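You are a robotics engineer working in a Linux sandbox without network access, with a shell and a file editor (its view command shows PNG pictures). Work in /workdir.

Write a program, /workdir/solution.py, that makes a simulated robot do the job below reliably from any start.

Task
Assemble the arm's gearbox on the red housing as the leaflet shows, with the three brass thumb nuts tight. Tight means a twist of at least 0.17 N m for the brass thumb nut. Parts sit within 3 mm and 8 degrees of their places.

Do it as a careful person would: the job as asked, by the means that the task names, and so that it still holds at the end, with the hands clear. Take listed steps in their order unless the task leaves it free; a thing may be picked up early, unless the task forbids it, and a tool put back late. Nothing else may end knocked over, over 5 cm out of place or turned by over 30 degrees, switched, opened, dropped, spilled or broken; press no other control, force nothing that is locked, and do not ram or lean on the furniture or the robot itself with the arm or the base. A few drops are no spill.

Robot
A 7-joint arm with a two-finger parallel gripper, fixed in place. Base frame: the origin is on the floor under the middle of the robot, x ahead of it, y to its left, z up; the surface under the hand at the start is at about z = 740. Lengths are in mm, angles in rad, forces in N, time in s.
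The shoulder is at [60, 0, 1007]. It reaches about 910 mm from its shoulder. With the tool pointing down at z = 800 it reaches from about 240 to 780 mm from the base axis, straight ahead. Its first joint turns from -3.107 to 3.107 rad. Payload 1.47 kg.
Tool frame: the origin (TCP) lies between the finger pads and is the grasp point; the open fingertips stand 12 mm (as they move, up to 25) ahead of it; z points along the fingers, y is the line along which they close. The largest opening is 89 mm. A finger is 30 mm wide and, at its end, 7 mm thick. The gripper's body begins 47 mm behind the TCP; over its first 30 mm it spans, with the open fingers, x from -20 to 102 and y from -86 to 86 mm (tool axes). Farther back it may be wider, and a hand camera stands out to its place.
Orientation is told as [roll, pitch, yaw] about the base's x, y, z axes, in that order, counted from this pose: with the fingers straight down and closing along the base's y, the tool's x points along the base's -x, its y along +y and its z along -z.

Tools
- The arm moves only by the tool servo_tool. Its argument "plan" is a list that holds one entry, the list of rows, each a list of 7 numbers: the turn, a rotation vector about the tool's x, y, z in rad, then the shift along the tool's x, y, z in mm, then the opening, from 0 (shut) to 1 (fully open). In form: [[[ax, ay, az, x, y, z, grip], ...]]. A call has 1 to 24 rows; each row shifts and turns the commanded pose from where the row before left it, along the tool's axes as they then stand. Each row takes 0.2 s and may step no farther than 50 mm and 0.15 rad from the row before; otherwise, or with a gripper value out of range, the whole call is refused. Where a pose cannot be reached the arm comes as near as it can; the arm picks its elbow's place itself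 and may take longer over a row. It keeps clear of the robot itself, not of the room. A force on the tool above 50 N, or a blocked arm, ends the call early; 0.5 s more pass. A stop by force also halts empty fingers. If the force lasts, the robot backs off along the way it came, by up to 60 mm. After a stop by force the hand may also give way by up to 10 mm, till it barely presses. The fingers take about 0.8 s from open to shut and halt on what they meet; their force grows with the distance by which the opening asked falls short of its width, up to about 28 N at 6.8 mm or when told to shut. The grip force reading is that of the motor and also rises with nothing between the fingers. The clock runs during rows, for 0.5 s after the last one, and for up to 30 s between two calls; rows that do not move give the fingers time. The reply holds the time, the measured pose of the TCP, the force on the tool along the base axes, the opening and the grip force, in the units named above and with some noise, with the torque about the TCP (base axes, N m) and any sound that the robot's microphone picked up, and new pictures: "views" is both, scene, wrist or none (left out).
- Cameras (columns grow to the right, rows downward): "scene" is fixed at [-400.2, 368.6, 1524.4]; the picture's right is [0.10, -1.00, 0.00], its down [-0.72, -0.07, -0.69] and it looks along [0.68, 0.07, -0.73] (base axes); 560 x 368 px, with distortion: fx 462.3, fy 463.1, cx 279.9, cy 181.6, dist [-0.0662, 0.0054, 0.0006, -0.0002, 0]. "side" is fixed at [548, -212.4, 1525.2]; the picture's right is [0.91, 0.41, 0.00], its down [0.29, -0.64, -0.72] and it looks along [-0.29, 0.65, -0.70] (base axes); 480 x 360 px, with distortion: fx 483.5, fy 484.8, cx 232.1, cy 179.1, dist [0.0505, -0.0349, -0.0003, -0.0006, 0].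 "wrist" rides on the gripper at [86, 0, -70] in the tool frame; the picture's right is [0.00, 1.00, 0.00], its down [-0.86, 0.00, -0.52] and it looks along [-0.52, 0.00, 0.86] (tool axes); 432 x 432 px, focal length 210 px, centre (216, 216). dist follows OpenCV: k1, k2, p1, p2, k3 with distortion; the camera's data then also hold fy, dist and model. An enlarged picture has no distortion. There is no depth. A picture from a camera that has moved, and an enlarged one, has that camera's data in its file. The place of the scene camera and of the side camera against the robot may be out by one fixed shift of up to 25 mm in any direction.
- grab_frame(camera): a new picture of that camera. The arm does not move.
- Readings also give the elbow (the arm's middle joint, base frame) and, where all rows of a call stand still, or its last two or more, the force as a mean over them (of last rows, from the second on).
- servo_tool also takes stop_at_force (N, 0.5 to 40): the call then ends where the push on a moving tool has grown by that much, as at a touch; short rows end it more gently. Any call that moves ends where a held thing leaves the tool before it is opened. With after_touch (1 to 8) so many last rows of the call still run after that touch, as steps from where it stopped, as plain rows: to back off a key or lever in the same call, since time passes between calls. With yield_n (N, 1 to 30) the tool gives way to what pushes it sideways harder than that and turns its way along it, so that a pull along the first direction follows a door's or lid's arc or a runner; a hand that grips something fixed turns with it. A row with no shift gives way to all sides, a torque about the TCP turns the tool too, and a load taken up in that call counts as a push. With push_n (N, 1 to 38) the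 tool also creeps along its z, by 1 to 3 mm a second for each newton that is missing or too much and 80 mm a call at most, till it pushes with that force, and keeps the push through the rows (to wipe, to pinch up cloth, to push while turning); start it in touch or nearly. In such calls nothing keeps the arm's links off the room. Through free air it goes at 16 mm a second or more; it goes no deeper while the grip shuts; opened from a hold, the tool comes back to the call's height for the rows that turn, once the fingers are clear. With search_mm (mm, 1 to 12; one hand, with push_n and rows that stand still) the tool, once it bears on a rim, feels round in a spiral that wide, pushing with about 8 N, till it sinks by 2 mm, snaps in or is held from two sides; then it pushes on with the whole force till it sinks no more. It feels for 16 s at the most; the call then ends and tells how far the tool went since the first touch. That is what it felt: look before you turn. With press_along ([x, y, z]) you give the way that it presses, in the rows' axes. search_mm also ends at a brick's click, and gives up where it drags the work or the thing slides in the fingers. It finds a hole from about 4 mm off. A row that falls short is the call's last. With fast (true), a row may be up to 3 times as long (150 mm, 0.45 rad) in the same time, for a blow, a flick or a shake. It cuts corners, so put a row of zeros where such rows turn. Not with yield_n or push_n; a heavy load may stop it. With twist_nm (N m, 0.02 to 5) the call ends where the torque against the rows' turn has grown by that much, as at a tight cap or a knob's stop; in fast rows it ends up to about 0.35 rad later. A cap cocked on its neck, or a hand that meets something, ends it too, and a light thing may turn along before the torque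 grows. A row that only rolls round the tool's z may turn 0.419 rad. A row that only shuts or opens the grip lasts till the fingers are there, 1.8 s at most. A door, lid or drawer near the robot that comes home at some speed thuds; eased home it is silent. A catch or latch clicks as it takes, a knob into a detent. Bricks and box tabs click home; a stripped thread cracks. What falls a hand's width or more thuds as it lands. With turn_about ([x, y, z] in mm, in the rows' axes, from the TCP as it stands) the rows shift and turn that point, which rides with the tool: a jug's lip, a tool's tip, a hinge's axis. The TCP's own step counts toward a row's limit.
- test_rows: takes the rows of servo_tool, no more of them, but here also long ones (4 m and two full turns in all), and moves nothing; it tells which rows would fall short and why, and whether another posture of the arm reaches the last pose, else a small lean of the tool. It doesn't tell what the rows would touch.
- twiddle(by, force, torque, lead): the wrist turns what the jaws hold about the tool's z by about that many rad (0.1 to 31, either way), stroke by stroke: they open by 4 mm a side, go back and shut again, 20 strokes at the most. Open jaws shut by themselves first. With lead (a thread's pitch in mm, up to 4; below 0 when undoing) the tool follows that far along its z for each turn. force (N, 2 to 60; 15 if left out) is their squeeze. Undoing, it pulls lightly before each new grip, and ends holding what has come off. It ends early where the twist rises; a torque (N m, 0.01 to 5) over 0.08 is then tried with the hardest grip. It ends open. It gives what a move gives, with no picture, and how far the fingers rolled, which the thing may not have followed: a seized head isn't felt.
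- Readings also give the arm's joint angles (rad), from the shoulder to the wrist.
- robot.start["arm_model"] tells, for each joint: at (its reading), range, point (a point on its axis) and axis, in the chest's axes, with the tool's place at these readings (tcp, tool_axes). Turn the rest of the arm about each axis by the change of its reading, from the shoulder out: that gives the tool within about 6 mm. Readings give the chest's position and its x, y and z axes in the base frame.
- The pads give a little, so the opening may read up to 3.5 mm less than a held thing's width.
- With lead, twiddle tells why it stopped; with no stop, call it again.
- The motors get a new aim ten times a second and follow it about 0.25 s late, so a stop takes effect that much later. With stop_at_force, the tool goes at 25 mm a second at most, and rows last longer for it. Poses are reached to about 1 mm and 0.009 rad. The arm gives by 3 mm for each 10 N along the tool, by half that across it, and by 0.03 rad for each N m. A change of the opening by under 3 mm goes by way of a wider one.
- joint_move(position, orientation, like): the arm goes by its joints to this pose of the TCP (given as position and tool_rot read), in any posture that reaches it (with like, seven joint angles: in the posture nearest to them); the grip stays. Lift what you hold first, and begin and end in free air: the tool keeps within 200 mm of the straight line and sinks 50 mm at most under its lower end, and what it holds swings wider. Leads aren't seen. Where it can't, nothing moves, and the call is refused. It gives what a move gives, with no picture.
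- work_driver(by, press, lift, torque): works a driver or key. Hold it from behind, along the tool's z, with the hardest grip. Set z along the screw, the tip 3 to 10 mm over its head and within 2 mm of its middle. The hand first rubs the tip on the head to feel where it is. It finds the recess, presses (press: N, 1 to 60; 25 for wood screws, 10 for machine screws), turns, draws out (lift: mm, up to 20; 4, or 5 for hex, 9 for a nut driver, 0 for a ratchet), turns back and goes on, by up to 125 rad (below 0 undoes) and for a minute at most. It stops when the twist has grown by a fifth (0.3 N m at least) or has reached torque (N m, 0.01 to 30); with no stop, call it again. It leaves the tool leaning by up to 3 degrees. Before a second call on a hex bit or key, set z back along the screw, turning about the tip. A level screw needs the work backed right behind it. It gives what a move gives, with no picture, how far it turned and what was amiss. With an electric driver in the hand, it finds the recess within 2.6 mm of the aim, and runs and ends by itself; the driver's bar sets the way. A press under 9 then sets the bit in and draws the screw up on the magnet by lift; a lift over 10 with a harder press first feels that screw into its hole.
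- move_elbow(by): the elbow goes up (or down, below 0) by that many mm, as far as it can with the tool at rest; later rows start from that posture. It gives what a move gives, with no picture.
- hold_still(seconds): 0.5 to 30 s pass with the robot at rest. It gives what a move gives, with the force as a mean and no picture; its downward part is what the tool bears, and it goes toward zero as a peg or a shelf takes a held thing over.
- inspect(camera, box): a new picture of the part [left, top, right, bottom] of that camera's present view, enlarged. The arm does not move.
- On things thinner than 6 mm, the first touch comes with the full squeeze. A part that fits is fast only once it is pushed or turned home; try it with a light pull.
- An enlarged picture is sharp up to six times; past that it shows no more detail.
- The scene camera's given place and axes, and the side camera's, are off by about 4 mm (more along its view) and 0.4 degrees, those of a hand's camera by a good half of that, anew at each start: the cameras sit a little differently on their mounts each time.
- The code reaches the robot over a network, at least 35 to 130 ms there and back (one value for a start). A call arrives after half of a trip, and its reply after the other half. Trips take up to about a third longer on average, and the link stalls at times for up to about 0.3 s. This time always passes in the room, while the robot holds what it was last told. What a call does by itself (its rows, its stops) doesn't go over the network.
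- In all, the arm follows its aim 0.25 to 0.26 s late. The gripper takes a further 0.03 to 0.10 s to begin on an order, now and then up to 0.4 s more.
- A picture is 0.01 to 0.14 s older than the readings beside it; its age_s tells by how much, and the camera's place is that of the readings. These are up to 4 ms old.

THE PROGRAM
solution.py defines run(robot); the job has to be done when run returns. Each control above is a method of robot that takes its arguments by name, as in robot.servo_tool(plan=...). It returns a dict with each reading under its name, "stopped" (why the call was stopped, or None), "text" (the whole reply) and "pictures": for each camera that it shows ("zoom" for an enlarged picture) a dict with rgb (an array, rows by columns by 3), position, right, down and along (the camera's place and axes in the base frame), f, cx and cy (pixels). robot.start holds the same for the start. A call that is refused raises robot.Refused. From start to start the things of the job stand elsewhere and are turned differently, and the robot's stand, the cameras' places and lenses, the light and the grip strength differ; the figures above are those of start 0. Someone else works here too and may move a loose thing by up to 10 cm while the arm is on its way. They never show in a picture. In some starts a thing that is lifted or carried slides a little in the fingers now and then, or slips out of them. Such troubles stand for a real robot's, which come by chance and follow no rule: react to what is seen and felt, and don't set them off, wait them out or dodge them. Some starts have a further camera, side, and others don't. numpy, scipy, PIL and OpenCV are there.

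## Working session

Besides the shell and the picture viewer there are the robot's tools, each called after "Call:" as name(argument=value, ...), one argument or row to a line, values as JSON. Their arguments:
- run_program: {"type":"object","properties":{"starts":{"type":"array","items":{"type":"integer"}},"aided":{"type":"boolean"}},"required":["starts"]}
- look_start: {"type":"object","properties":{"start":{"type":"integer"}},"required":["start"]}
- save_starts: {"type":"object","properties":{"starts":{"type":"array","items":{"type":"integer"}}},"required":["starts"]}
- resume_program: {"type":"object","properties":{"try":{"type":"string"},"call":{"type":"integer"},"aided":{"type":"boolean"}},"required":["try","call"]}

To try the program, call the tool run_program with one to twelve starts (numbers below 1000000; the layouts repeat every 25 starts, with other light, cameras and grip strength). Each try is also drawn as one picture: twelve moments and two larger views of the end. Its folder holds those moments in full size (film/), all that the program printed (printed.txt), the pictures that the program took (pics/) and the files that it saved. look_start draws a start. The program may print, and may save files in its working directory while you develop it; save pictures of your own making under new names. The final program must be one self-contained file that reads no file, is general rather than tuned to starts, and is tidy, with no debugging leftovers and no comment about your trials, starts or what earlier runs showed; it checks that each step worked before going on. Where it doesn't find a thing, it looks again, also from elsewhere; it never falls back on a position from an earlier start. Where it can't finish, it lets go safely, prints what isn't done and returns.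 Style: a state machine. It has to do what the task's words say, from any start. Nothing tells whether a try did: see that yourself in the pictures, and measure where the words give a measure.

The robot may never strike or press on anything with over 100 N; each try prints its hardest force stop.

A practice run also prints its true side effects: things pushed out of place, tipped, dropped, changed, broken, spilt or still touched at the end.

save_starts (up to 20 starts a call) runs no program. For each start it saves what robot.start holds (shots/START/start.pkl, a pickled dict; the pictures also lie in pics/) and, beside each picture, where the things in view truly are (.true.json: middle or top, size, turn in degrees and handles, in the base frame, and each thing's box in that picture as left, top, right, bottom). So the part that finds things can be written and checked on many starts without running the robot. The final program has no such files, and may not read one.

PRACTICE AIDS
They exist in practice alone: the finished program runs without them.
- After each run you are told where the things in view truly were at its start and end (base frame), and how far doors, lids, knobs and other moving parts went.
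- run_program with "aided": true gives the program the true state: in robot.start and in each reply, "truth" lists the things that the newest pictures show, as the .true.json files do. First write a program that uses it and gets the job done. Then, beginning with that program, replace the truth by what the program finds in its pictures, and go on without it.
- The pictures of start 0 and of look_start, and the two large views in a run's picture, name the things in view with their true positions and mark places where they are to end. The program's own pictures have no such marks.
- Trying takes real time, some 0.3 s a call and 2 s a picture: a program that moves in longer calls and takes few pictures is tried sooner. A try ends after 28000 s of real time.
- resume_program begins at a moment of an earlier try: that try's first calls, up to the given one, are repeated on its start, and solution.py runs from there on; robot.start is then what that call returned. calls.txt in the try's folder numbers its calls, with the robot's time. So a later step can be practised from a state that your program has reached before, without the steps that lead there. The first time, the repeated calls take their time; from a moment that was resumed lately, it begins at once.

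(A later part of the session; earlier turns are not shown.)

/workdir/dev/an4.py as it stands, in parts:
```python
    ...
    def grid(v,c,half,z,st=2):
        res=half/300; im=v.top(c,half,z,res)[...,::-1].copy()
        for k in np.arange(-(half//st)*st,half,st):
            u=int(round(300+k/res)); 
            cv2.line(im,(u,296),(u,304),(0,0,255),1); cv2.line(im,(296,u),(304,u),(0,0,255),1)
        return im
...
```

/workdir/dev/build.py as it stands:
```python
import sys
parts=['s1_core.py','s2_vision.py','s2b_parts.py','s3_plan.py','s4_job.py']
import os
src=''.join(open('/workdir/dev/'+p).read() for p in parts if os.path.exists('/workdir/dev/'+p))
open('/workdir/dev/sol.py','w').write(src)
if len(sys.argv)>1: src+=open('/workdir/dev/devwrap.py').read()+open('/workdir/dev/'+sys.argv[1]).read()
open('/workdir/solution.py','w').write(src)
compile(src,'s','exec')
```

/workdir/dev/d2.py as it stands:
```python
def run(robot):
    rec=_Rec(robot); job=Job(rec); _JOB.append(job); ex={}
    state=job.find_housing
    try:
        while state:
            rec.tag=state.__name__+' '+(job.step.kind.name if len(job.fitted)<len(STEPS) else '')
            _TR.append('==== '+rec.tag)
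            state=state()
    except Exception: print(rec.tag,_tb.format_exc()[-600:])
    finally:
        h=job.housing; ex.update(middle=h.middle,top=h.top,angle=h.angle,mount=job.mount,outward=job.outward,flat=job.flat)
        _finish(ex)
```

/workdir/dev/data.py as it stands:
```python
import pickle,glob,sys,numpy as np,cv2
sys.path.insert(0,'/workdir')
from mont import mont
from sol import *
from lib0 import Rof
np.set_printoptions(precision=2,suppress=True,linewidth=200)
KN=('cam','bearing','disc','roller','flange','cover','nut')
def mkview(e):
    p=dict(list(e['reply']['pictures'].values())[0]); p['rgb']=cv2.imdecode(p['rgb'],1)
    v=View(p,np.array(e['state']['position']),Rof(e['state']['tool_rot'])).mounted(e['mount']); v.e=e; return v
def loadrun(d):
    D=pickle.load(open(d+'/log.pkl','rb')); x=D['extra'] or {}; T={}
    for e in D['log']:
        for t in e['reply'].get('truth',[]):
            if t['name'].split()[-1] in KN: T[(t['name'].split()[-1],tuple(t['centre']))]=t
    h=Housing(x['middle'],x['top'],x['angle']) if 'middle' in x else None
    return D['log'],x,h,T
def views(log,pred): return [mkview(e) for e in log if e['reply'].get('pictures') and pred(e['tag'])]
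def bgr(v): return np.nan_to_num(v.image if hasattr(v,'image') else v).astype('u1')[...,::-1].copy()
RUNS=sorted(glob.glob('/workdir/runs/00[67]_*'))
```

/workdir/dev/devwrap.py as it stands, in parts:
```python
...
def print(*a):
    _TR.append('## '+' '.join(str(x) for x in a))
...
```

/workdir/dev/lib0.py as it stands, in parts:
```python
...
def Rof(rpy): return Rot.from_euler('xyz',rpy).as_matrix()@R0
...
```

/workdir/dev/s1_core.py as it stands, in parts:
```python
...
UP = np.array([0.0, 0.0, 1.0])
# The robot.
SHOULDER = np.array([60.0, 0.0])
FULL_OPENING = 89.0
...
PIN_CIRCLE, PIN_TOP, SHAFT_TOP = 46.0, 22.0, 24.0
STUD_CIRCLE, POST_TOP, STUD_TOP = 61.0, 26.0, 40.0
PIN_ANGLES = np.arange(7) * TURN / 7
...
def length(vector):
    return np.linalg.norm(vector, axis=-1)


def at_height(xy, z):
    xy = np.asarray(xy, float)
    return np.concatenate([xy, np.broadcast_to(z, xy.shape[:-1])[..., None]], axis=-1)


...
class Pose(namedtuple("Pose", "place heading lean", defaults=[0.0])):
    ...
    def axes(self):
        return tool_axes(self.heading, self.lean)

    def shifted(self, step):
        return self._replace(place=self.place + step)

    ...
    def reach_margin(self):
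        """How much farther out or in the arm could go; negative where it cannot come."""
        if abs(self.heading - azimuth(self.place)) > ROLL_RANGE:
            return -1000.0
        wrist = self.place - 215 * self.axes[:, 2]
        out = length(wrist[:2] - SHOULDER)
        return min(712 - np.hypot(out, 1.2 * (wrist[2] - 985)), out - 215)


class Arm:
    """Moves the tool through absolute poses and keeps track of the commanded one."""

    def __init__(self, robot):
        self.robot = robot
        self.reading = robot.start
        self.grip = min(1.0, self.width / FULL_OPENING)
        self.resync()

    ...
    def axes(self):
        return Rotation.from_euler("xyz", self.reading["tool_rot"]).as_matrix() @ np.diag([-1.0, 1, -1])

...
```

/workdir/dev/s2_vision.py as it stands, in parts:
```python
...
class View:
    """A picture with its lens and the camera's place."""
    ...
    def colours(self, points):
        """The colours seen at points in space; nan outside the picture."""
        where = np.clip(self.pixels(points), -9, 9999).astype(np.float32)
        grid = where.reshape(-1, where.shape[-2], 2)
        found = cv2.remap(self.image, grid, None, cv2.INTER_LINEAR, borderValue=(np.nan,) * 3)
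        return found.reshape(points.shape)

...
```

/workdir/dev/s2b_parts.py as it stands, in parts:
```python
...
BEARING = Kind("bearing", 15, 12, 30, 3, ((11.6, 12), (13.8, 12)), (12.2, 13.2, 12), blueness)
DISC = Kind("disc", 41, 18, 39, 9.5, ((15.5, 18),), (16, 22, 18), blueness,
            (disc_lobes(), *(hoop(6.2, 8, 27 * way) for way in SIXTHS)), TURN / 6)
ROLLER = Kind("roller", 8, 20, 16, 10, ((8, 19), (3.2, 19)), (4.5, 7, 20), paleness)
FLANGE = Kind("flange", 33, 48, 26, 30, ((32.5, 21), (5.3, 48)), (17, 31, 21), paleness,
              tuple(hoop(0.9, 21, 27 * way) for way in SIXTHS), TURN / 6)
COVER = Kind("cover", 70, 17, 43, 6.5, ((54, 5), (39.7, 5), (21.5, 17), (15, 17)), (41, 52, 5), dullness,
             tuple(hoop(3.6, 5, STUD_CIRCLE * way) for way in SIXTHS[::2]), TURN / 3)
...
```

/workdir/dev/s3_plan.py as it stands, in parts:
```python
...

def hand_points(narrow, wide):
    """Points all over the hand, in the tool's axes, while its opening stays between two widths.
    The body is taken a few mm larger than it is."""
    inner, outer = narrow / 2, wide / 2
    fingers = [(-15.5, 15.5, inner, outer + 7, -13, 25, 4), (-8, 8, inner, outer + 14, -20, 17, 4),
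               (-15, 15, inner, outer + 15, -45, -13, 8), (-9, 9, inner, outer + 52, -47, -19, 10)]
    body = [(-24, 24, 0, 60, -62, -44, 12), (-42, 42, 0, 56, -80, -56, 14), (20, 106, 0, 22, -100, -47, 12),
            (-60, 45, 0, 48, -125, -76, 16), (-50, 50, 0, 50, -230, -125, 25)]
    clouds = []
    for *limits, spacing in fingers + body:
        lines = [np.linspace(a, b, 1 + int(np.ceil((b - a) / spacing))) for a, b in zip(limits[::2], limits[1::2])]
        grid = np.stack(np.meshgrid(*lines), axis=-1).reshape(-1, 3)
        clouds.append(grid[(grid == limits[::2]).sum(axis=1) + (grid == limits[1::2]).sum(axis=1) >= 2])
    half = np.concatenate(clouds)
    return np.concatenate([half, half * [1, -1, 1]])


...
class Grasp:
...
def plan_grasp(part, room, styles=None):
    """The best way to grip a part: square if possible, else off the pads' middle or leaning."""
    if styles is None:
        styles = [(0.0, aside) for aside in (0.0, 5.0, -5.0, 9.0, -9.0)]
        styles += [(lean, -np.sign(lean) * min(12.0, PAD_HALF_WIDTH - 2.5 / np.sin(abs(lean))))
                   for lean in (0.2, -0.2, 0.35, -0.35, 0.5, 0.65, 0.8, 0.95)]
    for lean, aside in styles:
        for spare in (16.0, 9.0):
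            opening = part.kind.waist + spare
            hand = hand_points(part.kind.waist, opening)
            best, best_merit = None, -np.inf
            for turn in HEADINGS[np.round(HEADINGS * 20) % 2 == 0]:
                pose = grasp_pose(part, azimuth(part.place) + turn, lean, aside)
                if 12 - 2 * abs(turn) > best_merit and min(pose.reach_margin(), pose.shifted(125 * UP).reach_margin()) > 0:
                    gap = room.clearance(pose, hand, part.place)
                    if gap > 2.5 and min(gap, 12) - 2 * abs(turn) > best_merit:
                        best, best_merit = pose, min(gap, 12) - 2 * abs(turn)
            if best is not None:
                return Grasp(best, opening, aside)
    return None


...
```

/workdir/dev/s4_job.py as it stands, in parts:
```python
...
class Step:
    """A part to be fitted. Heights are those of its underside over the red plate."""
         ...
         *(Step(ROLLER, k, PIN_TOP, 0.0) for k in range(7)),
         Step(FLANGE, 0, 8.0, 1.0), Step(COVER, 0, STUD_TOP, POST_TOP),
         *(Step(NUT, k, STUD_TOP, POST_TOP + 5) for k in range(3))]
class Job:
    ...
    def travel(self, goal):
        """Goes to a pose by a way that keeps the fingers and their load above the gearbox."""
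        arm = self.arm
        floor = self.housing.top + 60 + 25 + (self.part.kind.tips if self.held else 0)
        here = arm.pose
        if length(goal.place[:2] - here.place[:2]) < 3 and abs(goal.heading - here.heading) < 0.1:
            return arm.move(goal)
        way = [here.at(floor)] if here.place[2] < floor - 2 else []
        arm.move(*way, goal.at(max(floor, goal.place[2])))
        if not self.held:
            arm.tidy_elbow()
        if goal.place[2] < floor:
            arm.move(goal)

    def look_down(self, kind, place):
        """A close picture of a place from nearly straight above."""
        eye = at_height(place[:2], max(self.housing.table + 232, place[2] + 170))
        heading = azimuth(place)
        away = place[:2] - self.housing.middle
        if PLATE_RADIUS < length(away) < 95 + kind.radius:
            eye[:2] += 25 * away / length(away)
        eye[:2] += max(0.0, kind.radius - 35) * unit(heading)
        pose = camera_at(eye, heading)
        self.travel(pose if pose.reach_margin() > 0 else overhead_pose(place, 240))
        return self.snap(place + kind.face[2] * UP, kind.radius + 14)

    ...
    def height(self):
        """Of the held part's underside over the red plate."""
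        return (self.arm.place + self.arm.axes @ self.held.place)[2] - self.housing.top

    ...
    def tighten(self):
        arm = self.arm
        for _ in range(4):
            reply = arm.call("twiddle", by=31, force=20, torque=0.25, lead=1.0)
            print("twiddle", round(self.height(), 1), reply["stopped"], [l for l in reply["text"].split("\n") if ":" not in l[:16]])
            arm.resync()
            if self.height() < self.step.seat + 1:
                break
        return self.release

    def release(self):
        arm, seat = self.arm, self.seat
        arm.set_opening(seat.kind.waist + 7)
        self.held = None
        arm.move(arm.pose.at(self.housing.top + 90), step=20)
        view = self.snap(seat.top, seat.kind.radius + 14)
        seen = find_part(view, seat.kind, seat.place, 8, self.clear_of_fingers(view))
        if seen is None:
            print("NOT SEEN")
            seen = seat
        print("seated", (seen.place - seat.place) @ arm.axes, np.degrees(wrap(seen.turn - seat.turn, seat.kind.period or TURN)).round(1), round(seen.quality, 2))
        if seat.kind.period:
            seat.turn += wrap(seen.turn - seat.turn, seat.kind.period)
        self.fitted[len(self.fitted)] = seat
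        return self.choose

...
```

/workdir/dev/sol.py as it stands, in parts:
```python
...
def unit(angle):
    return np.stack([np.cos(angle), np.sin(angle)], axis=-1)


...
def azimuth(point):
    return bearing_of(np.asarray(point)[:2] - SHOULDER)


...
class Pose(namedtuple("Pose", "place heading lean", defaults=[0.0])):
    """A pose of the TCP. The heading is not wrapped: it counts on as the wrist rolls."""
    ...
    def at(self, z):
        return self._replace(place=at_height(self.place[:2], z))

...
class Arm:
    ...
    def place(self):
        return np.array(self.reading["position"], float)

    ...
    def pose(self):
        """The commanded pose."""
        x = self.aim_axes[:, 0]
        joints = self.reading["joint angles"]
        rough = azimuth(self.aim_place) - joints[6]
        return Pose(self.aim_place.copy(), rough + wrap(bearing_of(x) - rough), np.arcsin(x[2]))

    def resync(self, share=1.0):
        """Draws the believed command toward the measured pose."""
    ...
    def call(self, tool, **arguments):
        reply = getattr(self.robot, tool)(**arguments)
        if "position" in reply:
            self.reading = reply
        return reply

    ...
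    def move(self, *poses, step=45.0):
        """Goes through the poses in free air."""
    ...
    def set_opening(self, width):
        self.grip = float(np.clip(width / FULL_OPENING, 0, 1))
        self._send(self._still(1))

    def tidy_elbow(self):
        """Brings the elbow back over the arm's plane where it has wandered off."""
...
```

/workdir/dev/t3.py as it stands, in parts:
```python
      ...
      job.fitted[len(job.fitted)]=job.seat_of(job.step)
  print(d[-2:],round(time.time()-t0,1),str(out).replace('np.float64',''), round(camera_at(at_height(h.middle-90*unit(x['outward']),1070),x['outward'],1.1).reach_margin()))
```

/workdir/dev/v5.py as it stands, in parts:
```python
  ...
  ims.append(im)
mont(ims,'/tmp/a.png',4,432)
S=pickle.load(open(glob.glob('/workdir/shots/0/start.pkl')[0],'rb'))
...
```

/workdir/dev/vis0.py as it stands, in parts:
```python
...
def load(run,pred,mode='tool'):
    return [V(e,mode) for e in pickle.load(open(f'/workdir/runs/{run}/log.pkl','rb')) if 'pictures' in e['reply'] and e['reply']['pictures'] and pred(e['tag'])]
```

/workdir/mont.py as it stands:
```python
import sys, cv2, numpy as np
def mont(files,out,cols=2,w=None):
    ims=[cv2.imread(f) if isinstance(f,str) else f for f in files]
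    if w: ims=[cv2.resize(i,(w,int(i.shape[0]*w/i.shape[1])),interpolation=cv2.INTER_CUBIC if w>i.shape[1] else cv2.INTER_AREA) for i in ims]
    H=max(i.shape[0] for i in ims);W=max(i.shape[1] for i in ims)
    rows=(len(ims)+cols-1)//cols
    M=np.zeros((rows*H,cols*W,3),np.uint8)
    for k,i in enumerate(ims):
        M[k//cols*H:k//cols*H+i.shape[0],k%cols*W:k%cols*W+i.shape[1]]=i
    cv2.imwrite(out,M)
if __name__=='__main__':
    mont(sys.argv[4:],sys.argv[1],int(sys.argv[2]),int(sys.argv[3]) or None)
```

```bash
cd /workdir/runs/008_start31 && grep '^##' trace.txt | cut -c1-260 | grep -v "hover roller" | sed 's/Grasp(pose=Pose(place=array//; s/np.float64//g' ; grep -n twidd trace.txt | grep -v '##' | cut -c1-420
```

```text
## leaflet [190.  50.   0.] 0.0 0.51508063
## hover cam ([520.07, 521.62, 767.35]), heading=(0.8480120100693446), lean=0.0), opening=36.0, aside=0.0) [-0.42  0.12  0.  ] 0.8255813953488372
## held [-0.72 -0.12  0.  ] 0.9 0.95 20.1
## held [-0.77 -0.12 -0.  ] 0.7 0.96 20.1
## insert cam True -0.0 [-0.6  0.5  0.7] [-0.   -0.19]
## seated [-0.32 -0.2  -0.  ] -1.6 0.67
## hover bearing ([471.98, 350.03, 767.12]), heading=(0.7042783426034649), lean=0.0), opening=46.0, aside=0.0) [-0.62 -0.51  0.  ] 0.900990099009901
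## held [-1.14 -0.18 -0.  ] -0.0 0.87 30.0
## held [-1.12 -0.12 -0.  ] -0.0 0.88 30.0
## insert bearing True -0.3 [-1.3 -0.3 -0.1] [-0.26  0.55]
## seated [-0.82 -0.53 -0.  ] 59.7 0.95
## hover disc ([499.24,  65.74, 772.93]), heading=(-0.5514238745893553), lean=0.0), opening=55.0, aside=0.0) [-0.26 -0.17  0.  ] 0.22857142857142856
## moved
## hover disc ([418.14,  23.49, 772.93]), heading=(0.06548613191954765), lean=0.0), opening=55.0, aside=0.0) [-0.5   0.26  0.  ] 0.8990228013029316
## held [-0.76 -0.12  0.  ] -0.0 0.85 39.6
## held [-0.73 -0.21  0.  ] -0.1 0.84 39.6
## insert disc True -0.2 [-0.1 -0.2  0.9] [ 0.35 -0.3 ]
## seated [ 0.26  0.11 -0.  ] 0.2 0.87
## held [-0.39 -0.14 -0.  ] -0.0 0.85 15.9
## held [-0.29 -0.12  0.  ] -0.0 0.91 15.9
## insert roller True 19.7 [ 1.  -0.5  0.7] [ 0.   -0.07]
## search -0.2 [-0.1 -0.2  0.7] stopped in row 5: it sank and bears again, or is held from two sides; the commanded pose is now the measured one
## seated [-0.46  0.13 -0.01] 0.0 0.71
## held [-0.4  -0.11 -0.  ] 0.0 0.93 16.0
## held [-0.41 -0.11  0.  ] 0.0 0.98 16.0
## insert roller True 0.0 [-0.8  1.1  1.7] [0.09 0.07]
## seated [ 0.03 -0.13 -0.  ] -0.0 0.86
## held [-0.75 -0.09 -0.  ] 0.0 0.96 15.9
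## held [-0.72 -0.07 -0.  ] -0.0 0.96 15.9
## insert roller False 0.1 [-1.2 -1.9  6.3] [-0.09 -0.07]
## seated [-0.35 -0.07  0.  ] 0.0 0.7
## held [-0.91 -0.06  0.  ] 0.0 0.86 15.5
## held [-1.01 -0.19 -0.  ] -0.0 0.93 15.5
## insert roller False -0.1 [0.1 0.4 5.9] [ 0.08 -0.28]
## seated [-0.7  -0.16 -0.  ] 0.0 0.75
## held [-0.78 -0.1   0.  ] -0.0 0.93 15.9
## held [-0.84 -0.09 -0.  ] -0.0 0.89 15.9
## insert roller False -0.2 [-3.9 -4.3  6.5] [0.33 0.12]
## seated [-0.6 -0.  -0. ] 0.0 0.79
## held [-0.65 -0.06  0.  ] 0.0 0.96 15.9
## held [-0.65 -0.11 -0.  ] 0.0 0.89 15.9
## insert roller True 19.9 [ 0.3 -0.3 -0.2] [0.47 0.49]
## search 0.1 [ 0.4 -0.2  0.1] stopped in row 5: it sank and bears again, or is held from two sides; the commanded pose is now the measured one
## seated [-0.64 -0.2  -0.01] 0.0 0.77
## held [-0.36 -0.13  0.  ] 0.0 0.98 15.7
## held [-0.25 -0.23  0.  ] 0.0 0.93 15.7
## insert roller True 20.2 [-1.4 -0.3  1. ] [ 0.56 -0.21]
## search -0.2 [0.  0.4 0.2] stopped in row 5: it sank and bears again, or is held from two sides; the commanded pose is now the measured one
## seated [0.02 0.   0.  ] 0.0 0.79
## hover flange ([320.47, -74.48, 794.35]), heading=(-0.2785082205743638), lean=0.0), opening=42.0, aside=0.0) [ 0.13 -0.24  0.  ] 0.6550387596899225
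## held [ 0.69 -0.17  0.  ] -0.1 0.71 28.0
## held [ 0.79 -0.18 -0.  ] -0.1 0.75 28.0
## insert flange True 2.1 [0.  0.5 0.2] [-0.2   0.19]
## seated [ 0.05 -0.44  0.  ] 0.1 0.79
## hover cover ([ 563.  , -127.55,  769.63]), heading=(-0.24835269612942817), lean=0.0), opening=59.0, aside=0.0) [-0.16  0.13  0.  ] 0.776
## held [ 0.3  -0.14  0.  ] 0.1 0.81 44.0
## held [ 0.43  0.   -0.  ] -0.1 0.74 44.0
## insert cover False 23.2 [-0.3  0.1 -0.4] [ 0.26 -0.34]
## seated [ 2.35 -0.04 -0.  ] -5.5 0.7
## hover nut ([572.87, 389.58, 768.85]), heading=(0.6496278935346005), lean=0.0), opening=40.0, aside=0.0) [0.1  0.21 0.  ] 0.9565217391304348
## held [-0.63 -0.15  0.  ] -0.0 0.97 23.9
## held [-0.64 -0.11  0.  ] 0.0 0.9 23.9
## insert nut True 33.6 [ 1.  -0.3  0.3] [ 0.   -0.02]
## twiddle 31.7 None []
## seated [ 0.86 -0.18  0.  ] 0.0 0.91
## hover nut ([389.32, 450.97, 768.85]), heading=(0.9400506601656433), lean=0.0), opening=40.0, aside=0.0) [0.17 0.1  0.  ] 0.8985507246376812
## held [-0.94 -0.03  0.  ] -0.0 0.98 22.7
## held [-0.94  0.09 -0.  ] 0.0 0.95 22.7
## insert nut True 33.6 [ 0.5 -0.6  0.3] [0.08 0.2 ]
## twiddle 30.5 None []
## seated [ 0.68 -0.11 -0.  ] 0.0 0.9
## hover nut ([306.12, 513.44, 768.85]), heading=(1.123805665598502), lean=0.0), opening=40.0, aside=0.0) [-0.16 -0.21  0.  ] 0.7971014492753623
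## held [-0.74 -0.08 -0.  ] 0.0 1.0 22.3
## held [-0.76 -0.08 -0.  ] -0.0 0.89 22.3
## insert nut True 38.6 [-0.3  0.1  0.7] [0.84 0.49]
## twiddle 36.4 None []
## twiddle 32.8 None []
## twiddle 32.5 the twist at the wrist rose to the torque asked for []
## twiddle 32.5 the twist at the wrist rose to the torque asked for []
## seated [ 2.4  -0.1  -0.02] 0.0 0.84
426:270 487.8 twidd  {'by': 31, 'force': 20, 'torque': 0.25, 'lead': 1.0} p[538.1, 199.8, 859.6] r[-0.009, 0.002, 0.731] F[0.3, 0.0, 0.6] T[0.01, 0.04, 0.01] w36.5/0.1 j3=-0.208 j7=2.761 mean force: [0.02, -0.03, -0.05] | fingers rolled: 18.5 | strokes: 7
458:289 574.4 twidd  {'by': 31, 'force': 20, 'torque': 0.25, 'lead': 1.0} p[446.9, 252.7, 857.5] r[-0.011, 0.002, 1.092] F[-0.2, -0.5, 0.5] T[0.05, 0.0, 0.0] w34.2/0.1 j3=0.08 j7=2.651 mean force: [-0.07, 0.07, -0.04] | fingers rolled: 18.326 | strokes: 7
490:308 661.4 twidd  {'by': 31, 'force': 20, 'torque': 0.25, 'lead': 1.0} p[447.7, 147.7, 863.2] r[-0.007, 0.002, 0.88] F[-0.3, 0.5, -0.2] T[0.0, 0.04, -0.03] w34.4/0.2 j3=0.22 j7=2.628 mean force: [-0.08, 0.15, 0.0] | fingers rolled: 18.326 | strokes: 7
492:309 727.8 twidd  {'by': 31, 'force': 20, 'torque': 0.25, 'lead': 1.0} p[447.8, 147.3, 859.6] r[0.007, 0.007, 0.871] F[0.0, -0.2, -0.4] T[-0.05, 0.0, 0.01] w34.4/0.0 j3=0.209 j7=2.627 mean force: [-0.12, -0.2, 0.18] | fingers rolled: 18.85 | strokes: 7
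494:310 760.2 twidd  {'by': 31, 'force': 20, 'torque': 0.25, 'lead': 1.0} p[447.7, 147.3, 859.3] r[-0.003, -0.007, -2.065] F[0.6, -0.8, -0.2] T[0.0, 0.0, 0.0] w34.4/0.0 j3=0.183 j7=-0.716 mean force: [-0.12, -0.14, 0.12] | fingers rolled: 3.875 | strokes: 4 | stopped: the twist at the wrist rose to the torque asked for
496:311 791.7 twidd  {'by': 31, 'force': 20, 'torque': 0.25, 'lead': 1.0} p[447.6, 147.4, 859.3] r[0.0, -0.007, -2.265] F[0.3, -0.1, -0.9] T[-0.01, -0.05, -0.03] w34.4/0.0 j3=0.185 j7=-0.51 mean force: [-0.03, 0.05, 0.11] | fingers rolled: 3.351 | strokes: 5 | stopped: the twist at the wrist rose to the torque asked for
```

View /workdir/runs/008_start31/film.png

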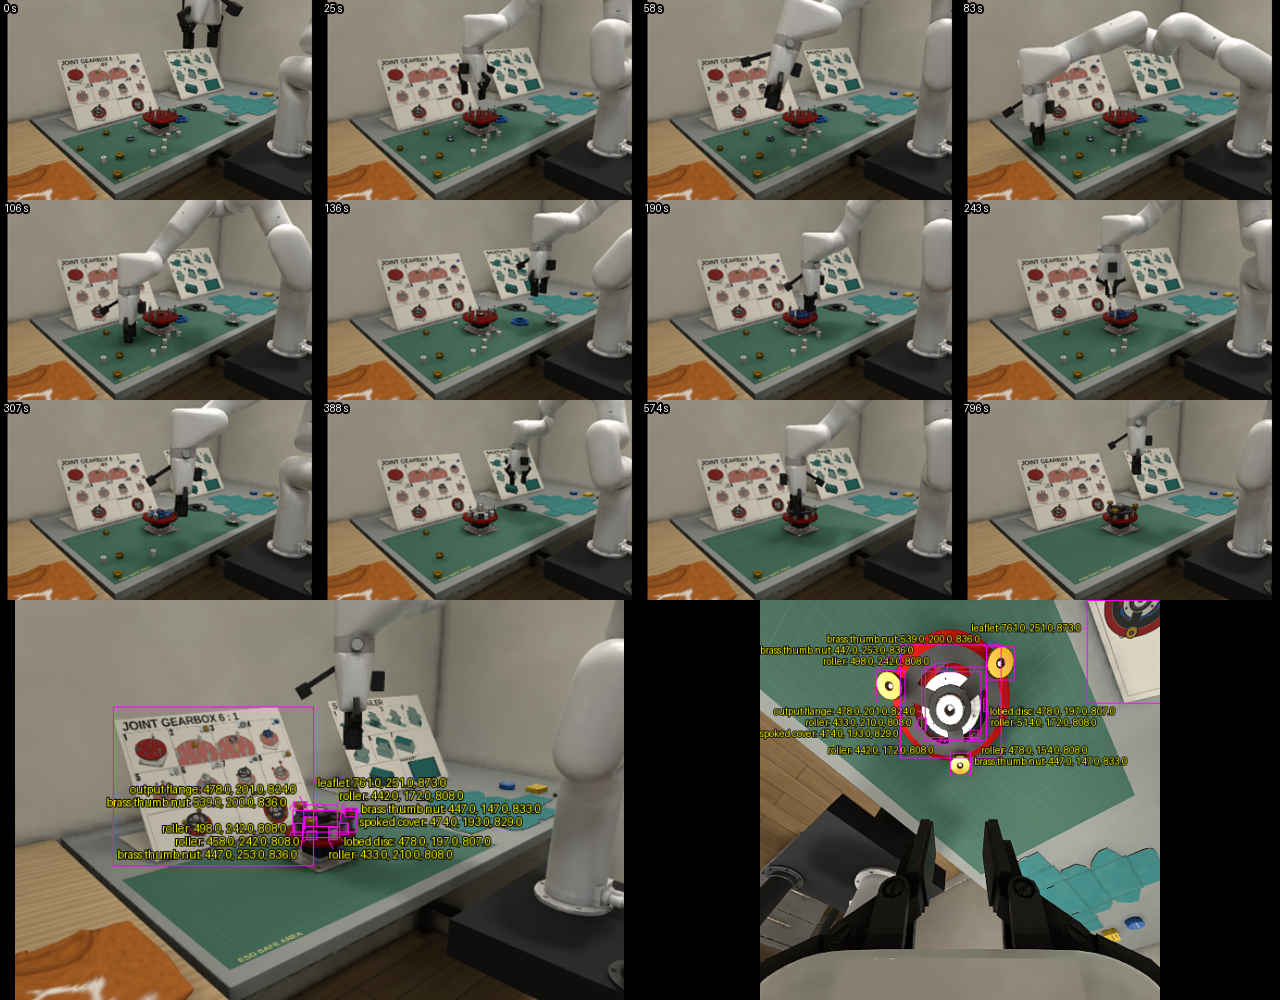

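```bash
cd /workdir/dev
python3 - <<'E'
import pickle,numpy as np,cv2,glob,json
from lib0 import *
L=pickle.load(open('/workdir/runs/005_start0/log.pkl','rb'))
print(type(L),len(L)); 
for e in L[-14:]: print({k:(v if not isinstance(v,dict) else list(v)[:12]) for k,v in e.items()} if isinstance(e,dict) else [type(a) for a in e])
E
ls /workdir/runs/005_start0/pics | tail -12
```

```text
<class 'list'> 89
{'name': 'inspect', 'tag': 'Gz', 'args': ['camera', 'box'], 'reply': ['stopped', 'text', '3.04 times; it has an f, cx and cy of its own', 'pictures'], 'state': ['stopped', 'text', 'time_s', 'position', 'tool_rot', 'wrist_force', 'mean force', 'torque', 'grip_width', 'finger_force', 'joint angles', 'elbow']}
{'name': 'servo_tool', 'tag': '', 'args': ['plan'], 'reply': ['stopped', 'text', 'time_s', 'position', 'tool_rot', 'wrist_force', 'mean force', 'torque', 'grip_width', 'finger_force', 'joint angles', 'elbow'], 'state': ['stopped', 'text', 'time_s', 'position', 'tool_rot', 'wrist_force', 'mean force', 'torque', 'grip_width', 'finger_force', 'joint angles', 'elbow']}
{'name': 'grab_frame', 'tag': 'G', 'args': ['camera'], 'reply': ['stopped', 'text', 'taken', 'pictures'], 'state': ['stopped', 'text', 'time_s', 'position', 'tool_rot', 'wrist_force', 'mean force', 'torque', 'grip_width', 'finger_force', 'joint angles', 'elbow']}
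{'name': 'inspect', 'tag': 'Gz', 'args': ['camera', 'box'], 'reply': ['stopped', 'text', '3.04 times; it has an f, cx and cy of its own', 'pictures'], 'state': ['stopped', 'text', 'time_s', 'position', 'tool_rot', 'wrist_force', 'mean force', 'torque', 'grip_width', 'finger_force', 'joint angles', 'elbow']}
{'name': 'servo_tool', 'tag': '', 'args': ['plan'], 'reply': ['stopped', 'text', 'time_s', 'position', 'tool_rot', 'wrist_force', 'mean force', 'torque', 'grip_width', 'finger_force', 'joint angles', 'elbow'], 'state': ['stopped', 'text', 'time_s', 'position', 'tool_rot', 'wrist_force', 'mean force', 'torque', 'grip_width', 'finger_force', 'joint angles', 'elbow']}
{'name': 'grab_frame', 'tag': 'G', 'args': ['camera'], 'reply': ['stopped', 'text', 'taken', 'pictures'], 'state': ['stopped', 'text', 'time_s', 'position', 'tool_rot', 'wrist_force', 'mean force', 'torque', 'grip_width', 'finger_force', 'joint angles', 'elbow']}
{'name': 'inspect', 'tag': 'Gz', 'args': ['camera', 'box'], 'reply': ['stopped', 'text', '3.04 times; it has an f, cx and cy of its own', 'pictures'], 'state': ['stopped', 'text', 'time_s', 'position', 'tool_rot', 'wrist_force', 'mean force', 'torque', 'grip_width', 'finger_force', 'joint angles', 'elbow']}
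{'name': 'servo_tool', 'tag': '', 'args': ['plan'], 'reply': ['stopped', 'text', 'time_s', 'position', 'tool_rot', 'wrist_force', 'mean force', 'torque', 'grip_width', 'finger_force', 'joint angles', 'elbow'], 'state': ['stopped', 'text', 'time_s', 'position', 'tool_rot', 'wrist_force', 'mean force', 'torque', 'grip_width', 'finger_force', 'joint angles', 'elbow']}
{'name': 'grab_frame', 'tag': 'G', 'args': ['camera'], 'reply': ['stopped', 'text', 'taken', 'pictures'], 'state': ['stopped', 'text', 'time_s', 'position', 'tool_rot', 'wrist_force', 'mean force', 'torque', 'grip_width', 'finger_force', 'joint angles', 'elbow']}
{'name': 'inspect', 'tag': 'Gz', 'args': ['camera', 'box'], 'reply': ['stopped', 'text', '3.04 times; it has an f, cx and cy of its own', 'pictures'], 'state': ['stopped', 'text', 'time_s', 'position', 'tool_rot', 'wrist_force', 'mean force', 'torque', 'grip_width', 'finger_force', 'joint angles', 'elbow']}
{'name': 'servo_tool', 'tag': '', 'args': ['plan'], 'reply': ['stopped', 'text', 'time_s', 'position', 'tool_rot', 'wrist_force', 'mean force', 'torque', 'grip_width', 'finger_force', 'joint angles', 'elbow'], 'state': ['stopped', 'text', 'time_s', 'position', 'tool_rot', 'wrist_force', 'mean force', 'torque', 'grip_width', 'finger_force', 'joint angles', 'elbow']}
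{'name': 'servo_tool', 'tag': '', 'args': ['plan'], 'reply': ['stopped', 'text', 'time_s', 'position', 'tool_rot', 'wrist_force', 'torque', 'grip_width', 'finger_force', 'joint angles', 'elbow', "joints allow a turn about the tool's z of"], 'state': ['stopped', 'text', 'time_s', 'position', 'tool_rot', 'wrist_force', 'torque', 'grip_width', 'finger_force', 'joint angles', 'elbow', "joints allow a turn about the tool's z of"]}
{'name': 'inspect', 'tag': 'Gz', 'args': ['camera', 'box'], 'reply': ['stopped', 'text', '3.04 times; it has an f, cx and cy of its own', 'pictures'], 'state': ['stopped', 'text', 'time_s', 'position', 'tool_rot', 'wrist_force', 'torque', 'grip_width', 'finger_force', 'joint angles', 'elbow', "joints allow a turn about the tool's z of"]}
{'name': 'inspect', 'tag': 'Gz', 'args': ['camera', 'box'], 'reply': ['stopped', 'text', '1.80 times; it has an f, cx and cy of its own', 'pictures'], 'state': ['stopped', 'text', 'time_s', 'position', 'tool_rot', 'wrist_force', 'torque', 'grip_width', 'finger_force', 'joint angles', 'elbow', "joints allow a turn about the tool's z of"]}
093_scene.json
093_scene.png
094_zoom.json
094_zoom.png
096_scene.json
096_scene.png
097_zoom.json
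097_zoom.png
100_zoom.json
100_zoom.png
101_zoom.json
101_zoom.png
```

```bash
cd /workdir/dev && cat > v6.py <<'E'
from data import *
L=pickle.load(open('/workdir/runs/005_start0/log.pkl','rb'))
ims=[]
for e in [L[-8],L[-5],L[-2],L[-1]]:
  p=dict(e['reply']['pictures']['zoom']); 
  if p['rgb'].ndim<3: p['rgb']=cv2.imdecode(p['rgb'],1)
  v=View(p); t=np.array(e['state']['position']); R=Rof(e['state']['tool_rot']); w=e['state']['grip_width']
  d=(v.eye-t)@R; ax=0 if abs(d[1])>abs(d[0]) else 1
  a,z=np.meshgrid(np.arange(-110,120,.4),np.arange(-200,40,.4)); P=np.zeros(a.shape+(3,)); P[...,ax]=a; P[...,2]=z
  c=np.nan_to_num(v.colours(t+P@R.T)); im=bgr(255*(c/255)**.6)
  for g in range(-100,120,20): cv2.line(im,(int((g+110)/.4),0),(int((g+110)/.4),12),(0,0,255)); cv2.putText(im,str(g),(int((g+110)/.4)-10,24),0,.35,(0,0,255))
  for g in range(-200,40,20):
    cv2.putText(im,str(g),(0,int((g+200)/.4)),0,.35,(0,0,255))
    for q in range(-100,120,20): cv2.circle(im,(int((q+110)/.4),int((g+200)/.4)),1,(0,0,255),-1)
  print(d,w); ims.append(im)
mont(ims[1:],'/tmp/a.png',3)
E
python3 v6.py
```

```text
[727.79  -1.48   3.08] 26.8
[727.8   -0.48   3.09] 0.0
[   0.84 -726.61    1.55] 26.8
[   0.84 -726.61    1.55] 26.8
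```

View /tmp/a.png

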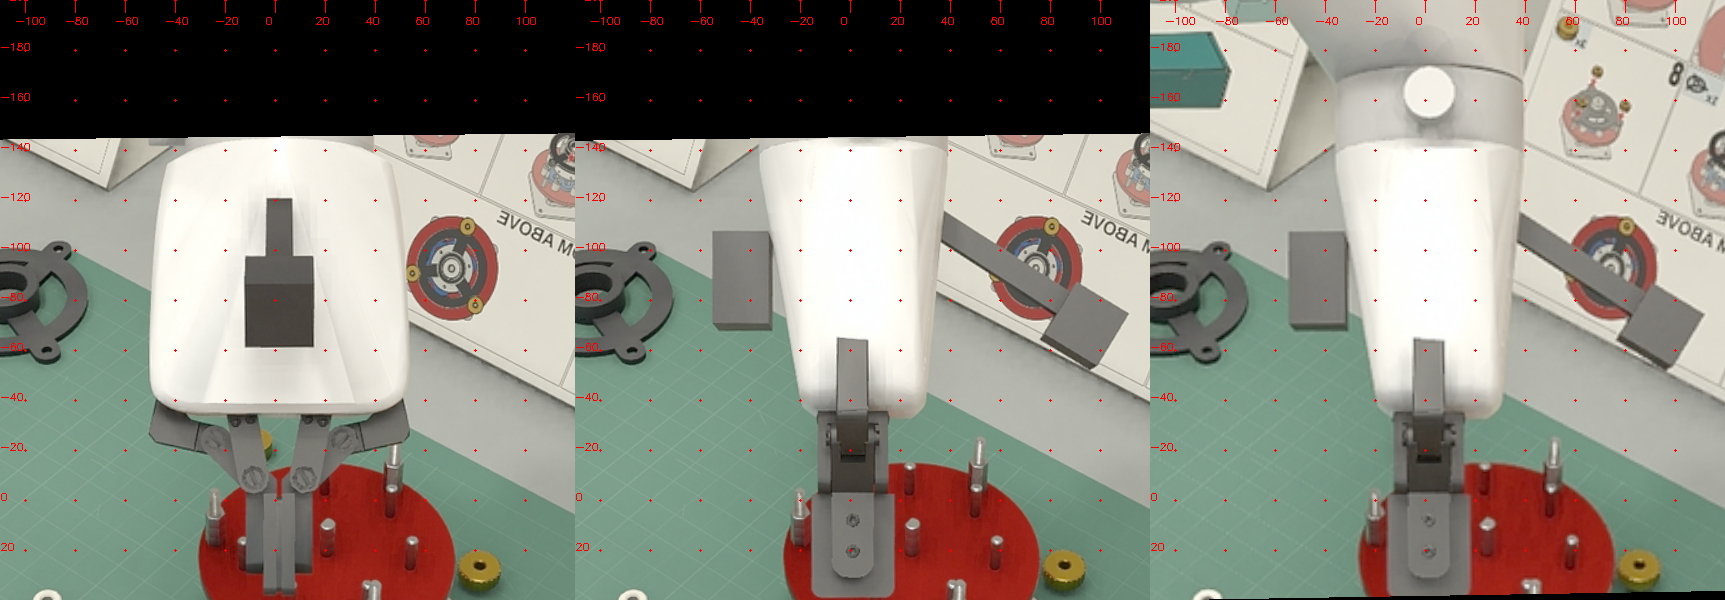

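```bash
cd /workdir/dev && python3 - <<'E'
s=open('s3_plan.py').read()
old=s[s.index("    fingers = [("):s.index("    clouds = []")]
new='''    fingers = [(-16, 16, inner, outer + 7, -15, 25, 4), (-8, 8, inner, outer + 14, -15, 17, 4),
               (-14, 14, inner, outer + 16, -47, -15, 6), (-8, 8, inner, outer + 24, -47, -20, 6),
               (-8, 8, inner, outer + 52, -80, -28, 8)]
    body = [(-23, 33, 0, 54, -75, -46, 8), (-31, 36, 0, 54, -110, -75, 10), (-39, 39, 0, 54, -190, -110, 16),
            (-50, 50, 0, 50, -280, -190, 25), (-58, -30, 0, 24, -122, -79, 8),
            (74, 113, 0, 15, -101, -63, 8), (33, 80, 0, 7, -125, -86, 8)]
'''
s=s.replace(old,new).replace("\n    The body is taken a few mm larger than it is.\"\"\"","\"\"\"")
s=s.replace(".sum(axis=1) >= 2])",".sum(axis=1) >= 2 - (spacing > 6) * (grid[:, 2] == limits[5])])")
s=s.replace("(0.2, -0.2, 0.35, -0.35, 0.5, 0.65, 0.8, 0.95)","(0.17, -0.17, 0.25, -0.25, 0.35, -0.35, 0.5, 0.65, 0.8, 0.95)")
s=s.replace("pose.shifted(125 * UP).reach_margin()","pose.shifted(50 * UP).reach_margin()")
open('s3_plan.py','w').write(s)
s=open('s1_core.py').read()
old=s[s.index("        wrist = self.place - 215"):s.index("class Arm")]
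new='''        along = self.axes[:, 2]
        flange = self.place - 247 * along - at_height(SHOULDER, SHOULDER_HEIGHT)
        stretch = np.hypot(flange @ along, length(np.cross(flange, along)) - 76)
        return min(641 - stretch, stretch - 150)


'''
s=s.replace(old,new).replace("SHOULDER = np.array([60.0, 0.0])","SHOULDER, SHOULDER_HEIGHT = np.array([60.0, 0.0]), 1007.0")
s=s.replace("61.0, 26.0, 40.0","61.0, 23.0, 40.0")
open('s1_core.py','w').write(s)
s=open('s2b_parts.py').read()
s=s.replace('"flange", 33, 48, 26,','"flange", 33, 48, 28,').replace('"cover", 70, 17, 43,','"cover", 70, 17, 44,').replace('"disc", 41, 18, 39,','"disc", 41, 18, 40,')
open('s2b_parts.py','w').write(s)
s=open('s4_job.py').read()
s=s.replace("Step(FLANGE, 0, 8.0, 1.0)","Step(FLANGE, 0, 9.0, 2.0)")
open('s4_job.py','w').write(s)
E
python3 build.py d2.py; sed -i "s/, round(camera_at.*$/)/" t3.py; python3 t3.py; python3 - <<'E'
import pickle,glob
for d in sorted(glob.glob('/workdir/shots/*/start.pkl')): 
    S=pickle.load(open(d,'rb')); print(S['chest position'],S['chest axes'][0],end=' ')
E
```

```text
25 1.1 [('bearing', 0.5, -10, (0.0), 333, 824, True)]
26 3.6 [('roller', 0.0, 5, (-0.5), 87, 453, True), ('nut', 0.0, -9, (-2.8), 82, 436, True)]
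27 1.2 [('roller', 0.17, -1, (0.0), 314, 745, True), ('nut', 0.35, -8, (0.0), 282, 779, True)]
28 0.9 [('roller', 0.17, -1, (0.0), 211, 755, True), ('nut', 0.0, 5, (0.0), 220, 715, True), ('nut', 0.35, -8, (0.0), 348, 794, True)]
29 4.3 [('roller', 0.0, 5, (-0.9), 92, 489, True), ('roller', 0.35, -8, (0.1), 280, 775, True), ('nut', 0.0, -5, (0.8), 86, 580, True), ('nut', 0.0, -9, (0.0), 89, 610, True)]
30 2.1 [('cam', 0.35, -8, (-0.4), 133, 775, True), ('bearing', 0.5, -10, (0.0), 265, 817, True), ('roller', 0.0, 5, (0.1), 134, 716, True), ('nut', 0.25, -5, (0.0), 316, 773, True), ('nut', 0.65, -11, (0.0), 233, 836, True)]
10 0.4 []
31 0.5 []
32 2.0 [('roller', 0.17, -1, (0.0), 284, 737, True), ('roller', 0.0, 5, (-0.2), 88, 467, True), ('nut', 0.25, -5, (0.0), 273, 765, True)]
33 0.6 []
34 1.5 [('roller', 0.17, -1, (-0.3), 145, 737, True), ('nut', 0.17, -1, (0.0), 173, 733, True), ('nut', 0.65, -11, (0.0), 323, 827, True)]
36 2.7 [('nut', 0.0, -9, (-2.8), 83, 291, True)]
[0.1, -0.1, 1007.1] [1.0, 0.0, 0.0] [-0.2, -0.2, 1007.0] [1.0, 0.0, 0.0] [0.1, -0.0, 1007.1] [1.0, 0.0, 0.0] [0.1, 0.1, 1007.1] [1.0, 0.0004, 0.0] [-0.0, 0.1, 1007.2] [1.0, 0.0, 0.0] [-0.1, 0.2, 1007.0] [1.0, 0.0, 0.0] [0.2, 0.1, 1007.0] [1.0, 0.0, 0.0] [-0.0, -0.1, 1007.1] [1.0, 0.0, 0.0] [0.2, 0.1, 1007.2] [1.0, 0.0004, 0.0] [-0.0, -0.0, 1007.0] [1.0, 0.0, 0.0] [0.1, 0.0, 1007.2] [1.0, 0.0, 0.0] [-0.0, 0.1, 1007.0] [1.0, 0.0, 0.0] 
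```

```bash
cd /workdir/dev && python3 - <<'E'
s=open('s4_job.py').read()
old=s[s.index("        way = [here.at(floor)]"):s.index("    def look_down")]
new='''        way_down = way_up(goal, floor)[::-1] + [goal]
        arm.move(*way_up(here, floor), way_down[0])
        if not self.held:
            arm.tidy_elbow()
        if way_down[1:]:
            arm.move(*way_down[1:])

'''
s=s.replace(old,new)
old=s[s.index("        for _ in range(4):\n            reply = arm.call(\"twiddle\""):s.index("    def release")]
new='''        for _ in range(6):
            reply = arm.call("twiddle", by=31, force=20, torque=0.25, lead=1.0)
            print("twiddle", round(self.height(), 1), reply["stopped"], reply.get("fingers rolled"))
            arm.resync()
            if reply["stopped"]:
                break
        return self.release

'''
s=s.replace(old,new)
s=s.replace("    def release(self):\n        arm, seat = self.arm, self.seat\n        arm.set_opening(seat.kind.waist + 7)","    def release(self):\n        arm, seat = self.arm, self.seat\n        arm.set_opening(seat.kind.waist + 8)")
open('s4_job.py','w').write(s)
s=open('s3_plan.py').read()
s=s.replace('''def hand_points''','''def way_up(pose, floor):
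    """Poses that lead from this one up to the level `floor`, drawn inward where the arm is short."""
    if pose.place[2] > floor - 2:
        return []
    top = pose.at(floor)
    if top.reach_margin() > 0 or length(pose.place[:2] - SHOULDER) < 500:
        return [top]
    inward = at_height(-unit(azimuth(pose.place)), 0.0)
    return [pose.at(min(floor, pose.place[2] + 50)), top.shifted((2 - 1.1 * top.reach_margin()) * inward)]


def hand_points''',1)
open('s3_plan.py','w').write(s)
E
python3 build.py d2.py; cat > tr.sh <<'E'
#!/bin/bash
# tr.sh RUN : short view of a trace
grep '^##' /workdir/runs/$1*/trace.txt | sed 's/Grasp(pose=Pose(place=array.*lean=/lean=/; s/np.float64//g; s/stopped in row.*: it sank.*/sank/; s/^## //' | cut -c1-${2:-130}
E
chmod +x tr.sh
```

```text
(no output)
```

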